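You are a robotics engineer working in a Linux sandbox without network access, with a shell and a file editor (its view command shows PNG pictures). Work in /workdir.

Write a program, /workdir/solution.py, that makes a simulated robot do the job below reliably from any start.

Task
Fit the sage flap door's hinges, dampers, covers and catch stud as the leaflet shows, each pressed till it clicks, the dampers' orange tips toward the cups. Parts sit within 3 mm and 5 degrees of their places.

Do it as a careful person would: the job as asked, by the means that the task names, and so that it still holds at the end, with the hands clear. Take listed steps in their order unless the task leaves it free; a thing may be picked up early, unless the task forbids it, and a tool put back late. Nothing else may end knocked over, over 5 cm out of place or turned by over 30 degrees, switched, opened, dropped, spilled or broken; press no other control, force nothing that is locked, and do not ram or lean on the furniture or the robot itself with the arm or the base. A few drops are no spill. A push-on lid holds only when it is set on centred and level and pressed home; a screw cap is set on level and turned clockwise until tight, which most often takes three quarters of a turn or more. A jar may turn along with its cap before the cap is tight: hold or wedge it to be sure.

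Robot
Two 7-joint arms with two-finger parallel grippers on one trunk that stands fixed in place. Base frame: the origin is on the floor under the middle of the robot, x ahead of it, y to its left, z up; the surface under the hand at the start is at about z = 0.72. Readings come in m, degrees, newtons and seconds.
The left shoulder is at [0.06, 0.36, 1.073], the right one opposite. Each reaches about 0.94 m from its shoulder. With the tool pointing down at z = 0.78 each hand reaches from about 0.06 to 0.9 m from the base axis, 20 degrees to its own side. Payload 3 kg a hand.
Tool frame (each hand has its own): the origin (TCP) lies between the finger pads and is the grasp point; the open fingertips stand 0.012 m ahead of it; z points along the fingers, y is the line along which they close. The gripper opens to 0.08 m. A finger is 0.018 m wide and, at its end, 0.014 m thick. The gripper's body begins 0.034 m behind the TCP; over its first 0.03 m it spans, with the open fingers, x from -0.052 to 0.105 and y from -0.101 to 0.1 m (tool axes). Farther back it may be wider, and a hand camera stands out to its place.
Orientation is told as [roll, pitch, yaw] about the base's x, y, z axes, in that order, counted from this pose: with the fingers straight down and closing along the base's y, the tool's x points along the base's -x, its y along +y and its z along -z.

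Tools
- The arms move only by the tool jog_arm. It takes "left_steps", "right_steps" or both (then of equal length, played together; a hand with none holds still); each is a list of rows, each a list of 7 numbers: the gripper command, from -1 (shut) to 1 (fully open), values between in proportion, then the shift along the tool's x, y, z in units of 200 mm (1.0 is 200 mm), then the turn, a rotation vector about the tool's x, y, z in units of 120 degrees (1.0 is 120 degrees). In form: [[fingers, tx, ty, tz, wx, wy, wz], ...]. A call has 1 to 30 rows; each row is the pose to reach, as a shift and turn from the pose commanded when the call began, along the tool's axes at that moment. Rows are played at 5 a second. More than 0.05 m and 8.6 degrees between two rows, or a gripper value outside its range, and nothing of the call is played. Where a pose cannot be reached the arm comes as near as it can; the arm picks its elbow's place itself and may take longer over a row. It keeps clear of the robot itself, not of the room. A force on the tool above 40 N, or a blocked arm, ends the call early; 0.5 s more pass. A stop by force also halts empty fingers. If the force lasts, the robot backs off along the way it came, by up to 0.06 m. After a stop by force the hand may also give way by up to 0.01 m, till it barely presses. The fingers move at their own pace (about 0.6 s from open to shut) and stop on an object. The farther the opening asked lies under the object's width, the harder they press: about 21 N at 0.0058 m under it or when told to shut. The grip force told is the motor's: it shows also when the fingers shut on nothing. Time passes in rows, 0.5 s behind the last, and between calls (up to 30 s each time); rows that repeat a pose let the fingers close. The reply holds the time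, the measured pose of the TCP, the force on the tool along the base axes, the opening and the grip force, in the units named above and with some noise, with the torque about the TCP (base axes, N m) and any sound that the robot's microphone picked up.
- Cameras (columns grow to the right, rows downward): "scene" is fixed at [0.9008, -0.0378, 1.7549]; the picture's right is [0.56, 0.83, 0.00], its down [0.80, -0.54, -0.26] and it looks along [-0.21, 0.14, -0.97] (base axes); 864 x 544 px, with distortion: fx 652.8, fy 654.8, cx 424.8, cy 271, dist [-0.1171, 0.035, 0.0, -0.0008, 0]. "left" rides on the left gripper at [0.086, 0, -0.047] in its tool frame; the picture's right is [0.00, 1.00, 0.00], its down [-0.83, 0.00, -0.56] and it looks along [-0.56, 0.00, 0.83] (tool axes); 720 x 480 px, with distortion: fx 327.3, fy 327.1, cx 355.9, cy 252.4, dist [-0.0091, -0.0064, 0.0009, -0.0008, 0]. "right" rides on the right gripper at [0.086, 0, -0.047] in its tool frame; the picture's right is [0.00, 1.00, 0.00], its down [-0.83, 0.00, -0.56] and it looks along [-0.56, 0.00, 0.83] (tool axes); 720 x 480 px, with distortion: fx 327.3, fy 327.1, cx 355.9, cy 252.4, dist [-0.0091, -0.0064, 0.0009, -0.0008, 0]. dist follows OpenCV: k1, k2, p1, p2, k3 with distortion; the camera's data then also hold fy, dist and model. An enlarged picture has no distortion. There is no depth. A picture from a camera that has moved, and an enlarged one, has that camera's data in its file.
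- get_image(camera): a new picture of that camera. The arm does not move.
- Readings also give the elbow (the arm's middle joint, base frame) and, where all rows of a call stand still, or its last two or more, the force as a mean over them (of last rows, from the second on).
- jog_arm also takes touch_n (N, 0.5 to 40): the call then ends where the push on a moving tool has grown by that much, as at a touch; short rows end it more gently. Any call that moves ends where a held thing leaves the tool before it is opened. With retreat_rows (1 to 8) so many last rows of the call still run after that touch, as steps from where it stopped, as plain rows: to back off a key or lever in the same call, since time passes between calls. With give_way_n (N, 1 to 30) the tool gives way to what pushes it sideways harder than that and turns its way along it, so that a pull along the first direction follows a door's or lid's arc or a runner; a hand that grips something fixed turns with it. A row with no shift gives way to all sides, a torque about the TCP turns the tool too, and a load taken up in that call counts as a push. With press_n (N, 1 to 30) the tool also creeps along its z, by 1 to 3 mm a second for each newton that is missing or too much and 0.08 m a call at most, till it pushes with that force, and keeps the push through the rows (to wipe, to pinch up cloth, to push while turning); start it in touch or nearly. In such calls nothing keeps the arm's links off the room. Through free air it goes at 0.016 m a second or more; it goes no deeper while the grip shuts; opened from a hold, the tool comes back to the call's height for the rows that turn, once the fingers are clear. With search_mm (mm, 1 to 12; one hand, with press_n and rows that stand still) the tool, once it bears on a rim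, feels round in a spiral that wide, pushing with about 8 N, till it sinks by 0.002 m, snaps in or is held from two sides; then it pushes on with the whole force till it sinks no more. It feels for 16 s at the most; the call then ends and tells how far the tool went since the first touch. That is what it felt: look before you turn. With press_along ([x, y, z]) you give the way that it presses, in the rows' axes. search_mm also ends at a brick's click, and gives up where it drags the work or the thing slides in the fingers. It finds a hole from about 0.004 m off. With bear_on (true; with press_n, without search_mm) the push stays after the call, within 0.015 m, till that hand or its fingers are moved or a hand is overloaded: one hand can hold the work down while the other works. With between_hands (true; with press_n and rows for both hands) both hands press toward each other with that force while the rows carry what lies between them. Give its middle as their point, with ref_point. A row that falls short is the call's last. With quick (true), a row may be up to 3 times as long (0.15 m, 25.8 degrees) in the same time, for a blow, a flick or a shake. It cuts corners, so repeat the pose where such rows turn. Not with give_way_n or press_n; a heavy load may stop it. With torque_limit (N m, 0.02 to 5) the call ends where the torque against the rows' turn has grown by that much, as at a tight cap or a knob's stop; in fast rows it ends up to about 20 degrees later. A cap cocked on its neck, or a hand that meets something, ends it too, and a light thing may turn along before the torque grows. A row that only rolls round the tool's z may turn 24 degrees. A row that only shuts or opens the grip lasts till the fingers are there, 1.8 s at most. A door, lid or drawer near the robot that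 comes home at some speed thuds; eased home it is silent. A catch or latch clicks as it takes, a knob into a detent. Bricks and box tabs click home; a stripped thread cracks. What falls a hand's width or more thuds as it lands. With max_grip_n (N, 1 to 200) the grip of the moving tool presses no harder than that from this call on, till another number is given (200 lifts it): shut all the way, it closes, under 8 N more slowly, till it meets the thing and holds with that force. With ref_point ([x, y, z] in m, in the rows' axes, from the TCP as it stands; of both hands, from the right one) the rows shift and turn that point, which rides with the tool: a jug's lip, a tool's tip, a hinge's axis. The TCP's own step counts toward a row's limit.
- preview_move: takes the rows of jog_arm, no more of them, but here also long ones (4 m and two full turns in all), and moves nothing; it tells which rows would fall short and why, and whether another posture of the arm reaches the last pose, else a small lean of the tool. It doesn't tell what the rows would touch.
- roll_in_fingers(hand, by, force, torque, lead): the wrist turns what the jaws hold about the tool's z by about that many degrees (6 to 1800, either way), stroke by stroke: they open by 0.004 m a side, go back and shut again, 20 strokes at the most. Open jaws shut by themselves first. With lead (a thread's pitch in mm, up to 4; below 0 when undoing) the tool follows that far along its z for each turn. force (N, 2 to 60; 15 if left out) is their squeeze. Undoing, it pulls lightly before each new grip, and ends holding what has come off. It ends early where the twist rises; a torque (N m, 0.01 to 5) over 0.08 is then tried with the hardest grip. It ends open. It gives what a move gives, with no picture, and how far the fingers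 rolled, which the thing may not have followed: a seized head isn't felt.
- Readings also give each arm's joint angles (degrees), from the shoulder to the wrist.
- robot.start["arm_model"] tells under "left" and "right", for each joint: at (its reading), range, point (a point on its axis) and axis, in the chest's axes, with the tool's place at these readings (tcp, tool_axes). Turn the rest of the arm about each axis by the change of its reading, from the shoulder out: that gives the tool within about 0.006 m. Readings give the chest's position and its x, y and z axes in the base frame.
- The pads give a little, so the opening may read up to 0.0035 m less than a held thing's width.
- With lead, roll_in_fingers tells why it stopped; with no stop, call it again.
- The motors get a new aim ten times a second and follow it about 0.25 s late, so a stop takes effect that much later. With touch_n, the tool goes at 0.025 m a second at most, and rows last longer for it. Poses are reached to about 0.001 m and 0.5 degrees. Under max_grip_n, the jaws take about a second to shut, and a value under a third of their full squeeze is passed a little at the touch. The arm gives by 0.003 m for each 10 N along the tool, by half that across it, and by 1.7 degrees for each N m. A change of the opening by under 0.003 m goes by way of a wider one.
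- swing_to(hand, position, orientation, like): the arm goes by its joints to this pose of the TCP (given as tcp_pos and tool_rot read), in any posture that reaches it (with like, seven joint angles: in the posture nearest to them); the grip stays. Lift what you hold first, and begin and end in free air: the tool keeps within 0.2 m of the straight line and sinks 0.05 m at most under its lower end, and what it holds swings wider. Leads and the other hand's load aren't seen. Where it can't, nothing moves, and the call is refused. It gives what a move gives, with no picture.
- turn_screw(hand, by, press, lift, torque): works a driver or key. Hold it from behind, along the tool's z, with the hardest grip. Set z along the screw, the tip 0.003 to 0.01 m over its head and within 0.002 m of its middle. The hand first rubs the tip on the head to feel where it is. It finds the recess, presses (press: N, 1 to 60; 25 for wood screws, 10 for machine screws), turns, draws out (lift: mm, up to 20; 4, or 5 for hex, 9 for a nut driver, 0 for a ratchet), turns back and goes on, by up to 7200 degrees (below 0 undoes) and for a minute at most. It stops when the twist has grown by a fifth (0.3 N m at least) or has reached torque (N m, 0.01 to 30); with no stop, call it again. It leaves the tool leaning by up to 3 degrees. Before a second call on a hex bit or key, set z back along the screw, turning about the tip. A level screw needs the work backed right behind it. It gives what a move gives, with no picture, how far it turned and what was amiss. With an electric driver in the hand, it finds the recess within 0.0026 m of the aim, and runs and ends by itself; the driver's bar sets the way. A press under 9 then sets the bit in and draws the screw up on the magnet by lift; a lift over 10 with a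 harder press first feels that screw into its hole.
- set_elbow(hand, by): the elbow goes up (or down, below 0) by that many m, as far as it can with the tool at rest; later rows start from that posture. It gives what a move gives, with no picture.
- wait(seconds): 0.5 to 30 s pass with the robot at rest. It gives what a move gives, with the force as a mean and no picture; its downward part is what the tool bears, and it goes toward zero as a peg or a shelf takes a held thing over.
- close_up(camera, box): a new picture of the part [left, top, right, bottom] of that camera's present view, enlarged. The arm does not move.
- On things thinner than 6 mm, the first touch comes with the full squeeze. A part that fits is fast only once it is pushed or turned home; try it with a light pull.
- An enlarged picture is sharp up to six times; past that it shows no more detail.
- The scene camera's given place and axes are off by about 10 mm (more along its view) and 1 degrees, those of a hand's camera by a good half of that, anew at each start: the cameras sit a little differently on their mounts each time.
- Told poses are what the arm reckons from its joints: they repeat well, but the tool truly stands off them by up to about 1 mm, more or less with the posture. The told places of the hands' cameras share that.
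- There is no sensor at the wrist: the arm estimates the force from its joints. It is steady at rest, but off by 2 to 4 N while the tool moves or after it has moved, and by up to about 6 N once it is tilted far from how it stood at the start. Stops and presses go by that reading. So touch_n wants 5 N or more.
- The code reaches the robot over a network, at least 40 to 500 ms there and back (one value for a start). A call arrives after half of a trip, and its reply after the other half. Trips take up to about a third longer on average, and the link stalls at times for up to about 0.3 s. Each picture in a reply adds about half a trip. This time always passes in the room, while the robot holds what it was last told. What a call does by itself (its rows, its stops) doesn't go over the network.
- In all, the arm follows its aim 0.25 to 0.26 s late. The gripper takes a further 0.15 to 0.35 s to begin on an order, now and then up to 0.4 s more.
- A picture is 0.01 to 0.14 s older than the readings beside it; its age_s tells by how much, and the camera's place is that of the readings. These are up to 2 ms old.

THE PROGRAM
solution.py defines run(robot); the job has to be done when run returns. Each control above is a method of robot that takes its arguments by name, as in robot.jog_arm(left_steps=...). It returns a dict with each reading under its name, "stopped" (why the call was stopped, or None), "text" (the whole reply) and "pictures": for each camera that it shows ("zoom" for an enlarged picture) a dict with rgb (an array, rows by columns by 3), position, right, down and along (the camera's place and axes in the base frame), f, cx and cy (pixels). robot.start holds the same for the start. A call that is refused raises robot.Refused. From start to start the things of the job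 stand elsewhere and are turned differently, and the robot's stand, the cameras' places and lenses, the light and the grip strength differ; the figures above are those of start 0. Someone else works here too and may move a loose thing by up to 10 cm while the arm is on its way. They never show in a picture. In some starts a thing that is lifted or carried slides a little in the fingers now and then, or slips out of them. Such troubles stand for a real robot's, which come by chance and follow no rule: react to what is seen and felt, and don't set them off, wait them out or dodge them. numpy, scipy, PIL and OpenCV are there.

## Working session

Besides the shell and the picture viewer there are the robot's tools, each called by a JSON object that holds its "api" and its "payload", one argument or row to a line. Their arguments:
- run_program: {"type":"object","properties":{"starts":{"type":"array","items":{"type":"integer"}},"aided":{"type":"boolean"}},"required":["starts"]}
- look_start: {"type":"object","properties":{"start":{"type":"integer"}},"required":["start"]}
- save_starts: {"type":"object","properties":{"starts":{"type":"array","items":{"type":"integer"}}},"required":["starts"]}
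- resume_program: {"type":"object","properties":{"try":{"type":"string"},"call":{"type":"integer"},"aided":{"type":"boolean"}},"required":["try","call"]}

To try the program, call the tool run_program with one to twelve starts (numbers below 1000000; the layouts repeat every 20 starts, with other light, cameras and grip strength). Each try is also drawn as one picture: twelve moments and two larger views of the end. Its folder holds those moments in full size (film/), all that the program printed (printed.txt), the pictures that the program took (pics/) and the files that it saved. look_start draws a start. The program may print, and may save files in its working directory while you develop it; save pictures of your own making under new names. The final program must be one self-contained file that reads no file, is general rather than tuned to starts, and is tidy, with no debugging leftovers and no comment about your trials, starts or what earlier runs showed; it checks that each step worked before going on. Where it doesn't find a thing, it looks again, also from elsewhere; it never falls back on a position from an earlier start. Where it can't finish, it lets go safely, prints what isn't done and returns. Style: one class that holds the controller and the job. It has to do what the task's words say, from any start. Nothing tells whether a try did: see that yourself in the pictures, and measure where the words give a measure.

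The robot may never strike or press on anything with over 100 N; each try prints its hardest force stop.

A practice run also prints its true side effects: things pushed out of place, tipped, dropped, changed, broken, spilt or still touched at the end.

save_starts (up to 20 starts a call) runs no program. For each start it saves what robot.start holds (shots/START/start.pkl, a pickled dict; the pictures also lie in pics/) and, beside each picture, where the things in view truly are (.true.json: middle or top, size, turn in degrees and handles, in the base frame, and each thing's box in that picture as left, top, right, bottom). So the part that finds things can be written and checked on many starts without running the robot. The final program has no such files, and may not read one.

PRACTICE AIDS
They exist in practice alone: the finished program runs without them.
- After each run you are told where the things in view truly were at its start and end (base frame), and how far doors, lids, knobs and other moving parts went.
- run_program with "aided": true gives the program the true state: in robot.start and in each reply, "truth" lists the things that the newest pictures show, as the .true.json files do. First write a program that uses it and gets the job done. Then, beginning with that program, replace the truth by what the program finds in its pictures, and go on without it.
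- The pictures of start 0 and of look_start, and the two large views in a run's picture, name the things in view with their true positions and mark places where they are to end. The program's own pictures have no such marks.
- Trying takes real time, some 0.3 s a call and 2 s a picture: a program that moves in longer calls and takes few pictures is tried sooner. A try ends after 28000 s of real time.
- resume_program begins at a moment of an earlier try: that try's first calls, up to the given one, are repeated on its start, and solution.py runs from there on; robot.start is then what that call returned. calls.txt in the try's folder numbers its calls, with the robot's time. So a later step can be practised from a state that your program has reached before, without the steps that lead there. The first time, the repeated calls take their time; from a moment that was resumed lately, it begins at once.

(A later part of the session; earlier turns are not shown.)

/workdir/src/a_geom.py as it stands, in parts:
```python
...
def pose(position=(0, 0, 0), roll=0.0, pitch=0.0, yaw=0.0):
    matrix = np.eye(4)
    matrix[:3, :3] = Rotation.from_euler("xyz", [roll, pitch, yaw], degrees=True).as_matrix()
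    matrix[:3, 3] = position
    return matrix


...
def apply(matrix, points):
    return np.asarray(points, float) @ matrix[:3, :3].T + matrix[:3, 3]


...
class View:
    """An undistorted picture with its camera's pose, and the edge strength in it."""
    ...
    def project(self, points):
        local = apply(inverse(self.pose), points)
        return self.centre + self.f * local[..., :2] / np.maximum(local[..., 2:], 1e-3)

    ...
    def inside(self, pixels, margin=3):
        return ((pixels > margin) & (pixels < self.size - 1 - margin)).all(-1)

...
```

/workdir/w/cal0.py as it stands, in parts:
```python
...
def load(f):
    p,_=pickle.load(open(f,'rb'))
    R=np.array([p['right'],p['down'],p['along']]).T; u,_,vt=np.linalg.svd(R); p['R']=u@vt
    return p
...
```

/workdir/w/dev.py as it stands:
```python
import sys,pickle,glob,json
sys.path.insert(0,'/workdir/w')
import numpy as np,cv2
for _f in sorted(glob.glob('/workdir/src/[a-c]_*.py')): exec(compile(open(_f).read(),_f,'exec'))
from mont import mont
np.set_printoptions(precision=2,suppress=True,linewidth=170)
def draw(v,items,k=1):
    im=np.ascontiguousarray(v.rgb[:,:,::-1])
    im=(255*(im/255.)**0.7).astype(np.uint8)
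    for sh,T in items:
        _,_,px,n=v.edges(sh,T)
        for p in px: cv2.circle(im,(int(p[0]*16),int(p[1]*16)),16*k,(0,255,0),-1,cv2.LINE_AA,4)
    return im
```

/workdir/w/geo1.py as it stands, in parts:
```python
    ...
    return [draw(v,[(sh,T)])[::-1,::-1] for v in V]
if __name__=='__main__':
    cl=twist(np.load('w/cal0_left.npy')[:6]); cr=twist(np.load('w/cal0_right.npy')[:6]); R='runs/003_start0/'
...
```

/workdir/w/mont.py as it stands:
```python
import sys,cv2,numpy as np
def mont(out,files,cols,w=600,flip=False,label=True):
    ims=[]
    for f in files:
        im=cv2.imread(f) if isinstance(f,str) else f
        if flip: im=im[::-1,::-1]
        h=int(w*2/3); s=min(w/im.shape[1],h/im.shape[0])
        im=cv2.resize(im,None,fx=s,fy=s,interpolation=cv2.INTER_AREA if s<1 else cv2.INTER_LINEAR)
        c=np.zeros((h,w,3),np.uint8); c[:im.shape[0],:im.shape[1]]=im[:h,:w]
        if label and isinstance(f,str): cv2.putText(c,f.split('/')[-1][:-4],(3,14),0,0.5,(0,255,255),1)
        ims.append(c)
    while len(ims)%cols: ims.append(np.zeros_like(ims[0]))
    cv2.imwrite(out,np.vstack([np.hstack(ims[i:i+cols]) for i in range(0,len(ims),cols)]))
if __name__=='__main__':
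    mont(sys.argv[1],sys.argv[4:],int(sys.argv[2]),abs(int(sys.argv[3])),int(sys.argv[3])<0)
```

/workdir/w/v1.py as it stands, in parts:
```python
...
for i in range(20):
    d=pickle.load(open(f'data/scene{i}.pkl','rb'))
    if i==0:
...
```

```bash
cd /workdir; python3 - <<'E'
import pickle,numpy as np
s=pickle.load(open('shots/0/start.pkl','rb'))
print(s.keys())
import json
print(json.dumps(s['arm_model'],default=lambda o:np.asarray(o).tolist())[:3000])
for i in range(20):
    s=pickle.load(open(f'shots/{i}/start.pkl','rb'))
    print(i,s['chest position'],s['left_tcp_pos'],s['right_tcp_pos'],np.round(s['pictures']['scene']['position'],2),s['left_tool_rot'],s['right_tool_rot'])
E
```

```text
dict_keys(['stopped', 'text', 'time_s', 'left_tcp_pos', 'left_tool_rot', 'left_contact_force', 'left_wrist_torque', 'left_width', 'left_grasp_force', 'left_joint angles', 'left_elbow', 'right_tcp_pos', 'right_tool_rot', 'right_contact_force', 'right_wrist_torque', 'right_width', 'right_grasp_force', 'right_joint angles', 'right_elbow', 'chest position', 'chest axes', 'pictures', 'arm_model'])
{"left": {"at": [15.23, -8.56, 6.1, 141.21, 1.27, 47.37, 20.45], "range": [[-164.0, 164.0], [-99.0, 99.0], [-164.0, 164.0], [6.0, 174.0], [-164.0, 164.0], [-33.0, 179.0], [-209.0, 119.0]], "point": [[0.06, 0.36, 0.0], [0.06, 0.36, 0.0], [0.0146, 0.3724, 0.3125], [0.0906, 0.3426, 0.3247], [0.4069, 0.2229, 0.125], [0.4069, 0.2229, 0.125], [0.4892, 0.1922, 0.0179]], "axis": [[0.0, 0.0, -1.0], [0.2627, 0.9649, 0.0], [0.1436, -0.0391, -0.9889], [0.3627, 0.9318, 0.0158], [-0.6888, 0.2566, 0.678], [0.3486, 0.9373, -0.0005], [0.0011, 0.0001, 1.0]], "slides": [false, false, false, false, false, false, false], "tcp": [0.4891, 0.1922, -0.0821], "tool_axes": [[-1.0, -0.0007, 0.0011], [-0.0007, 1.0, -0.0001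], [-0.0011, -0.0001, -1.0]]}, "right": {"at": [7.78, 4.11, 5.14, 129.13, -0.47, 46.8, 13.28], "range": [[-164.0, 164.0], [-99.0, 99.0], [-164.0, 164.0], [6.0, 174.0], [-164.0, 164.0], [-33.0, 179.0], [-209.0, 119.0]], "point": [[0.06, -0.36, 0.0], [0.06, -0.36, 0.0], [0.0824, -0.3569, 0.3152], [0.1626, -0.3385, 0.3093], [0.4902, -0.2621, 0.1065], [0.4902, -0.2621, 0.1065], [0.5758, -0.242, -0.0005]], "axis": [[0.0, 0.0, 1.0], [-0.1353, 0.9908, 0.0], [0.0709, 0.0097, 0.9974], [-0.2233, 0.9747, 0.0064], [0.7094, 0.167, -0.6847], [-0.2288, 0.9735, 0.0005], [-0.0004, 0.0004, -1.0]], "slides": [false, false, false, false, false, false, false], "tcp": [0.5757, -0.2419, -0.1005], "tool_axes": [[-1.0, 0.0009, 0.0004], [0.0009, 1.0, 0.0004], [-0.0004, 0.0004, -1.0]]}}
0 [-0.0, -0.0001, 1.073] [0.4891, 0.1922, 0.9909] [0.5755, -0.2419, 0.9726] [ 0.9  -0.04  1.75] [0.0, 0.1, 0.0] [0.0, 0.0, -0.1]
1 [0.0, -0.0, 1.073] [0.6452, 0.1603, 1.0319] [0.5386, -0.2265, 0.986] [0.22 0.08 2.12] [-0.1, 0.0, 0.0] [0.0, 0.0, 0.0]
2 [-0.0, -0.0, 1.0731] [0.5836, 0.1286, 1.033] [0.4567, -0.2984, 1.0029] [ 0.45 -0.38  2.01] [0.0, 0.0, 0.1] [0.3, 0.3, -0.3]
3 [0.0, -0.0001, 1.073] [0.619, 0.19, 1.0085] [0.4748, -0.1979, 1.0025] [ 0.73 -0.01  1.85] [0.0, 0.0, 0.1] [0.0, 0.0, -0.1]
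4 [0.0, -0.0002, 1.073] [0.6102, 0.2427, 1.0343] [0.5293, -0.2267, 0.9781] [ 0.55 -0.08  1.77] [0.0, 0.0, 0.1] [0.0, -0.1, 0.0]
5 [-0.0, 0.0002, 1.0731] [0.5015, 0.2007, 1.0536] [0.5318, -0.1984, 0.9705] [ 0.56 -0.01  1.89] [0.0, 0.0, 0.0] [0.0, 0.0, 0.0]
6 [0.0001, 0.0001, 1.073] [0.5677, 0.2153, 1.0324] [0.5071, -0.2023, 1.0347] [ 0.9  -0.19  2.1 ] [0.0, 0.1, -0.1] [0.0, -0.1, 0.0]
7 [-0.0, 0.0, 1.073] [0.5175, 0.2822, 1.0559] [0.5435, -0.1898, 1.034] [ 0.87 -0.03  1.75] [0.0, 0.0, 0.0] [0.0, 0.0, 0.0]
8 [-0.0001, -0.0001, 1.0731] [0.4435, 0.4262, 0.9996] [0.4796, -0.073, 0.9708] [ 0.77 -0.07  1.72] [0.0, -0.1, -0.1] [0.0, 0.0, 0.0]
9 [-0.0001, -0.0, 1.073] [0.6164, 0.1501, 0.9621] [0.4788, -0.3151, 1.0226] [ 0.66 -0.26  2.18] [0.0, 0.0, 0.0] [0.0, 0.1, 0.1]
10 [-0.0002, 0.0001, 1.0731] [0.6251, 0.1925, 1.0489] [0.5084, -0.2119, 1.0571] [ 0.98 -0.19  1.73] [0.0, 0.2, 0.1] [0.0, 0.0, 0.0]
11 [-0.0001, -0.0, 1.0731] [0.6534, 0.1943, 1.0177] [0.62, -0.2608, 1.0486] [ 0.83 -0.17  1.74] [0.0, 0.0, 0.1] [0.0, 0.0, 0.0]
12 [0.0, -0.0001, 1.0729] [0.5477, 0.3901, 1.053] [0.5112, -0.14, 1.0116] [ 0.74 -0.04  1.78] [0.0, 0.0, 0.0] [0.0, 0.0, 0.0]
13 [0.0001, -0.0001, 1.073] [0.551, 0.3777, 0.9705] [0.6091, -0.13, 1.0205] [0.8  0.06 1.77] [0.0, 0.0, 0.0] [0.0, 0.0, 0.0]
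14 [0.0, 0.0, 1.0729] [0.4267, 0.3437, 1.0575] [0.573, -0.1087, 0.979] [0.86 0.09 1.73] [0.0, 0.1, 0.0] [0.0, 0.0, 0.0]
15 [-0.0, 0.0002, 1.073] [0.5817, 0.1321, 1.01] [0.5321, -0.3388, 1.0615] [ 0.68 -0.22  1.77] [0.0, 0.0, 0.0] [0.0, 0.0, 0.0]
16 [-0.0001, -0.0001, 1.0727] [0.479, 0.19, 1.0163] [0.5219, -0.2911, 1.0437] [0.65 0.14 1.79] [0.0, -0.1, 0.0] [0.1, -0.1, 0.0]
17 [0.0001, -0.0, 1.073] [0.5544, 0.1454, 0.9692] [0.4569, -0.3261, 1.0674] [ 0.49 -0.25  1.84] [0.0, 0.0, 0.0] [0.0, 0.0, 0.0]
18 [-0.0, -0.0001, 1.0731] [0.4716, 0.2567, 1.022] [0.6008, -0.1751, 1.0109] [0.96 0.18 1.74] [0.0, 0.0, 0.0] [0.0, 0.0, 0.0]
19 [-0.0, 0.0, 1.0729] [0.4641, 0.221, 0.9875] [0.5462, -0.1889, 1.0021] [ 0.8  -0.06  1.78] [0.0, 0.0, 0.0] [0.0, 0.0, 0.0]
```

```bash
cd /workdir; cat > w/v2.py <<'E'
from dev import *
def ortho(i,res=0.001,z=0.73):
    d=pickle.load(open(f'data/scene{i}.pkl','rb'))
    t=d['truth'][0]; yaw=-45 if abs((t['yaw']+45+90)%180-90)<25 else -90
    D=pose([*t['centre'][:2],z],yaw=yaw)
    xs=np.arange(-0.42,0.36,res); ys=np.arange(0.2,-0.27,-res)
    X,Y=np.meshgrid(xs,ys); P=apply(D,np.stack([X,Y,0*X],-1))
    out=np.zeros(X.shape+(3,),np.uint8)
    for p in d['tiles']:
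        v=View(p); u=v.project(P).astype(np.float32); m=v.inside(u,-1)
        out[m]=cv2.remap(v.rgb,u,None,cv2.INTER_LINEAR,borderMode=cv2.BORDER_REPLICATE)[m]
    out=out[:,:,::-1].copy(); cv2.putText(out,str(i),(10,40),0,1.3,(0,0,255),3)
    return out
if __name__=='__main__':
    L=[int(a) for a in sys.argv[1:]]
    ims=[ortho(i,0.0008) for i in L]
    cv2.imwrite('w/a.png',np.vstack([np.hstack(ims[k:k+2]) for k in range(0,len(ims),2)]))
E
python3 w/v2.py 1 2 6 14
```

```text
(no output)
```

View /workdir/w/a.png

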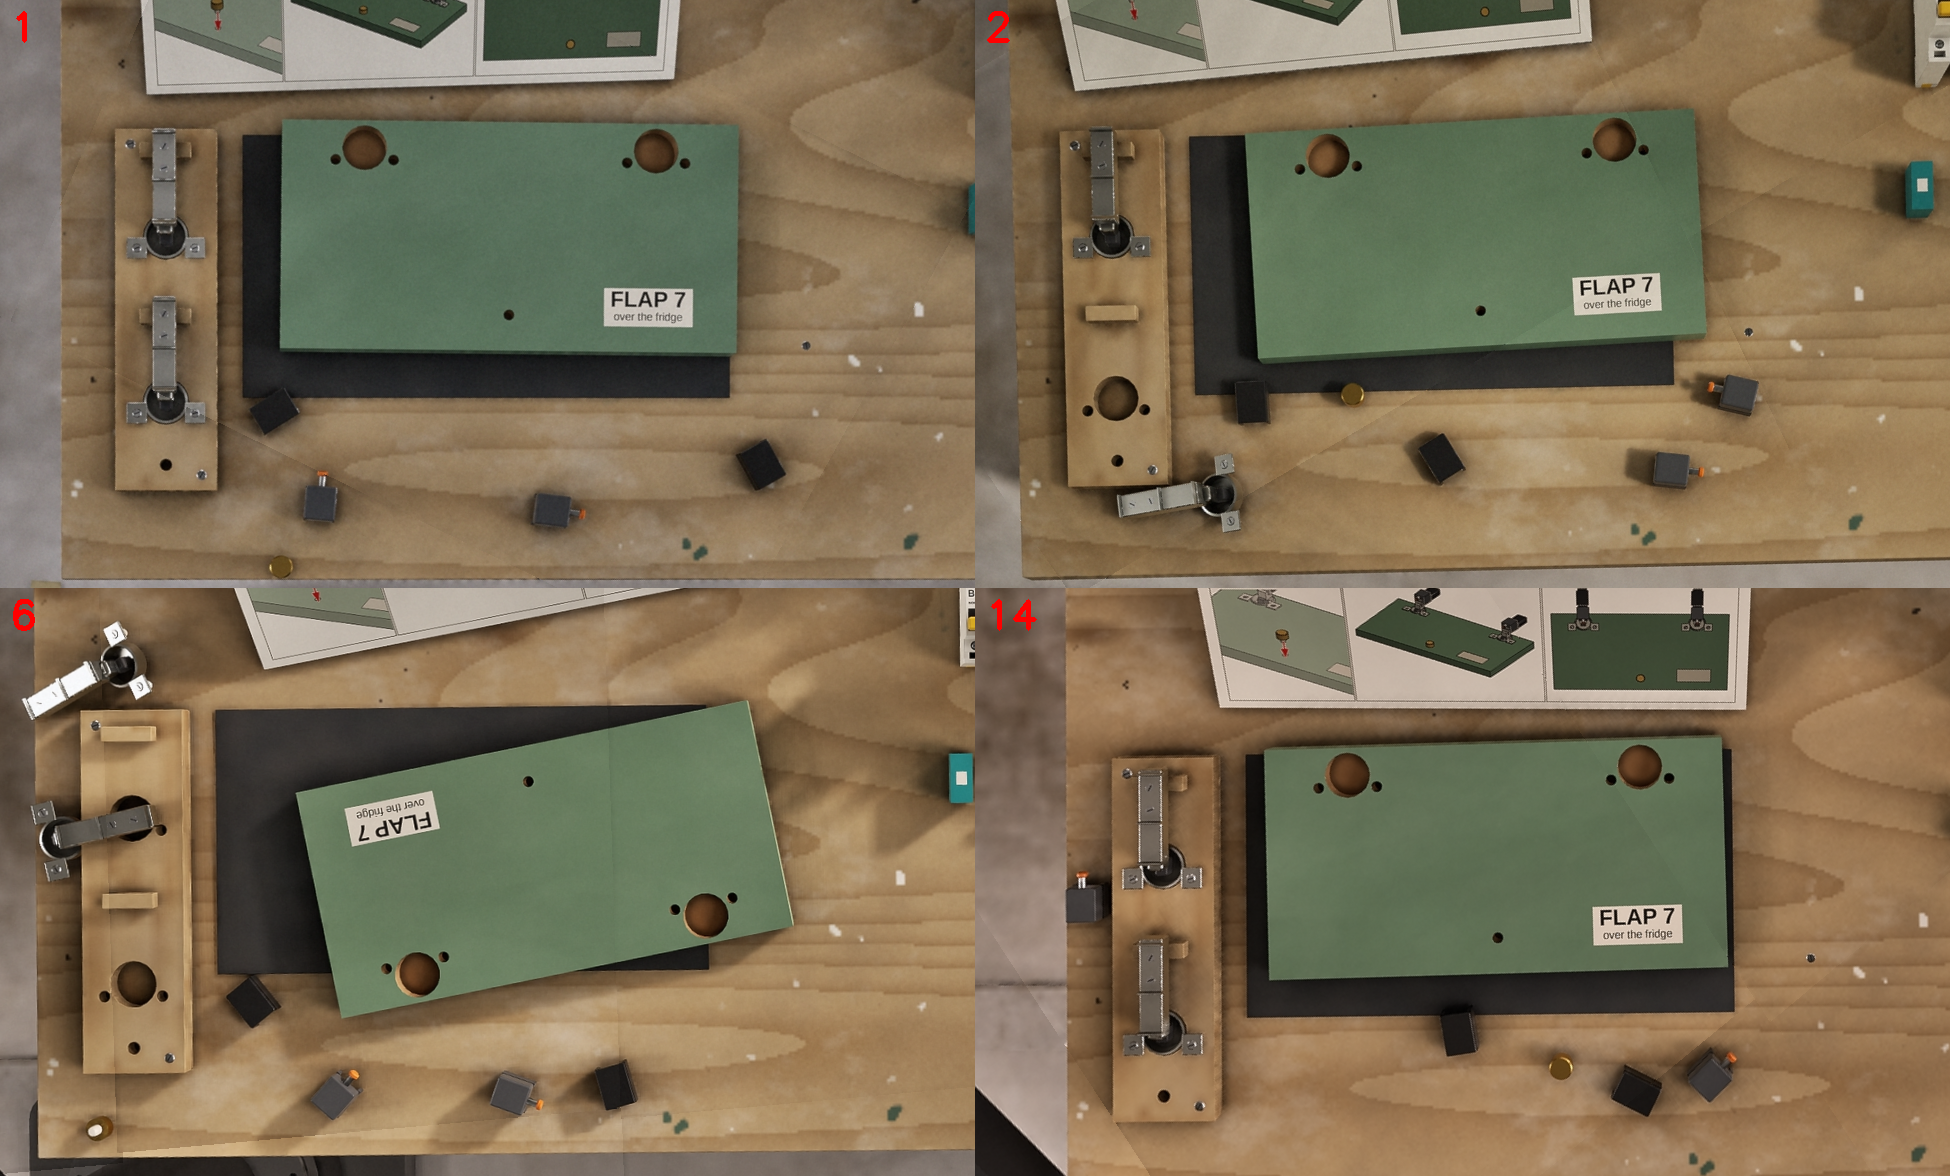

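```bash
cd /workdir; python3 - <<'E'
import pickle,numpy as np
d=pickle.load(open('data/scene0.pkl','rb'))
for p in [d['raw'],d['full']]+d['tiles'][:5]: print(np.round(p['along'],3),p['f'],p['cx'],p['cy'],p['rgb'].shape)
print([ (t['name'],t['centre'],t['size'],t['yaw'],t.get('tilt')) for t in d['truth']])
E
ls runs/004_start0 runs/003_start0 | tr '\n' ' '; head -5 runs/011_start19/calls.txt | cut -c1-200; ls -la --time-style=full-iso runs/011_start1[29]/film.png
```

```text
[-0.212  0.143 -0.967] 652.8 424.8 271.0 (544, 864, 3)
[-0.212  0.143 -0.967] 610.4 423.2 270.9 (544, 864, 3)
[-0.212  0.143 -0.967] 1787.4 1240.0 788.7 (544, 864, 3)
[-0.212  0.143 -0.967] 1828.8 1248.9 268.9 (544, 864, 3)
[-0.212  0.143 -0.967] 1785.8 1239.5 -250.2 (544, 864, 3)
[-0.212  0.143 -0.967] 1883.8 409.9 800.6 (544, 864, 3)
[-0.212  0.143 -0.967] 1939.8 409.9 268.9 (544, 864, 3)
[('sage flap door', [0.725, 0.0, 0.731], [0.36, 0.18, 0.019], -41.0, 0), ('press-in hinge', [0.464, 0.117, 0.746], [0.062, 0.096, 0.038], -45.0, 0), ('soft-close damper', [0.555, -0.079, 0.731], [0.024, 0.039, 0.023], -133.0, 0), ('arm cover', [0.451, -0.039, 0.727], [0.024, 0.033, 0.015], -19.0, 0), ('press-in hinge', [0.556, 0.209, 0.746], [0.062, 0.096, 0.038], -45.0, 0), ('soft-close damper', [0.584, -0.149, 0.731], [0.024, 0.039, 0.023], -127.0, 0), ('arm cover', [0.76, -0.252, 0.727], [0.024, 0.033, 0.015], -15.0, 0), ('catch stud', [0.347, 0.055, 0.73], [0.018, 0.018, 0.02], -108.0, 0)]
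runs/003_start0: c0.pkl c0.png c1.pkl c1.png c2.pkl c2.png c3.pkl c3.png calls.txt d0.pkl d0.png d1.pkl d1.png d2.pkl d2.png d3.pkl d3.png film film.png h0.pkl h0.png h1.pkl h1.png h2.pkl h2.png h3.pkl h3.png h4.pkl h4.png h5.pkl h5.png h6.pkl h6.png l0.pkl l0.png l1.pkl l1.png p0.pkl p0.png p1.pkl p1.png p2.pkl p2.png p3.pkl p3.png p4.pkl p4.png p5.pkl p5.png pics printed.txt s0.pkl s0.png solution.py  runs/004_start0: calls.txt f_-10.pkl f_-10.png f_-4.pkl f_-4.png f_10.pkl f_10.png film film.png g0.pkl g0.png g1.pkl g1.png g2.pkl g2.png left_all.pkl left_all.png left_allraw.pkl left_allraw.png left_c0.pkl left_c0.png left_c1.pkl left_c1.png left_c2.pkl left_c2.png left_c3.pkl left_c3.png left_c4.pkl left_c4.png left_c5.pkl left_c5.png left_c6.pkl left_c6.png left_e0.pkl left_e0.png left_e1.pkl left_e1.png left_e2.pkl left_e2.png left_e3.pkl left_e3.png pics printed.txt right_all.pkl right_all.png right_allraw.pkl right_allraw.png right_c0.pkl right_c0.png right_c1.pkl right_c1.png right_c2.pkl right_c2.png right_c3.pkl right_c3.png right_c4.pkl right_c4.png right_c5.pkl right_c5.png right_c6.pkl right_c6.png right_e0.pkl right_e0.png right_e1.pkl right_e1.png right_e2.pkl right_e2.png right_e3.pkl right_e3.png solution.py 1 3.7 s jog_arm
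2 8.2 s jog_arm
3 8.5 s get_image
4 9.0 s close_up
5 9.5 s close_up
-rw-r--r-- 1 agent agent 1102876 1970-01-01 00:00:00.000000000 +0000 runs/011_start12/film.png
-rw-r--r-- 1 agent agent 1224754 1970-01-01 00:00:00.000000000 +0000 runs/011_start19/film.png
```

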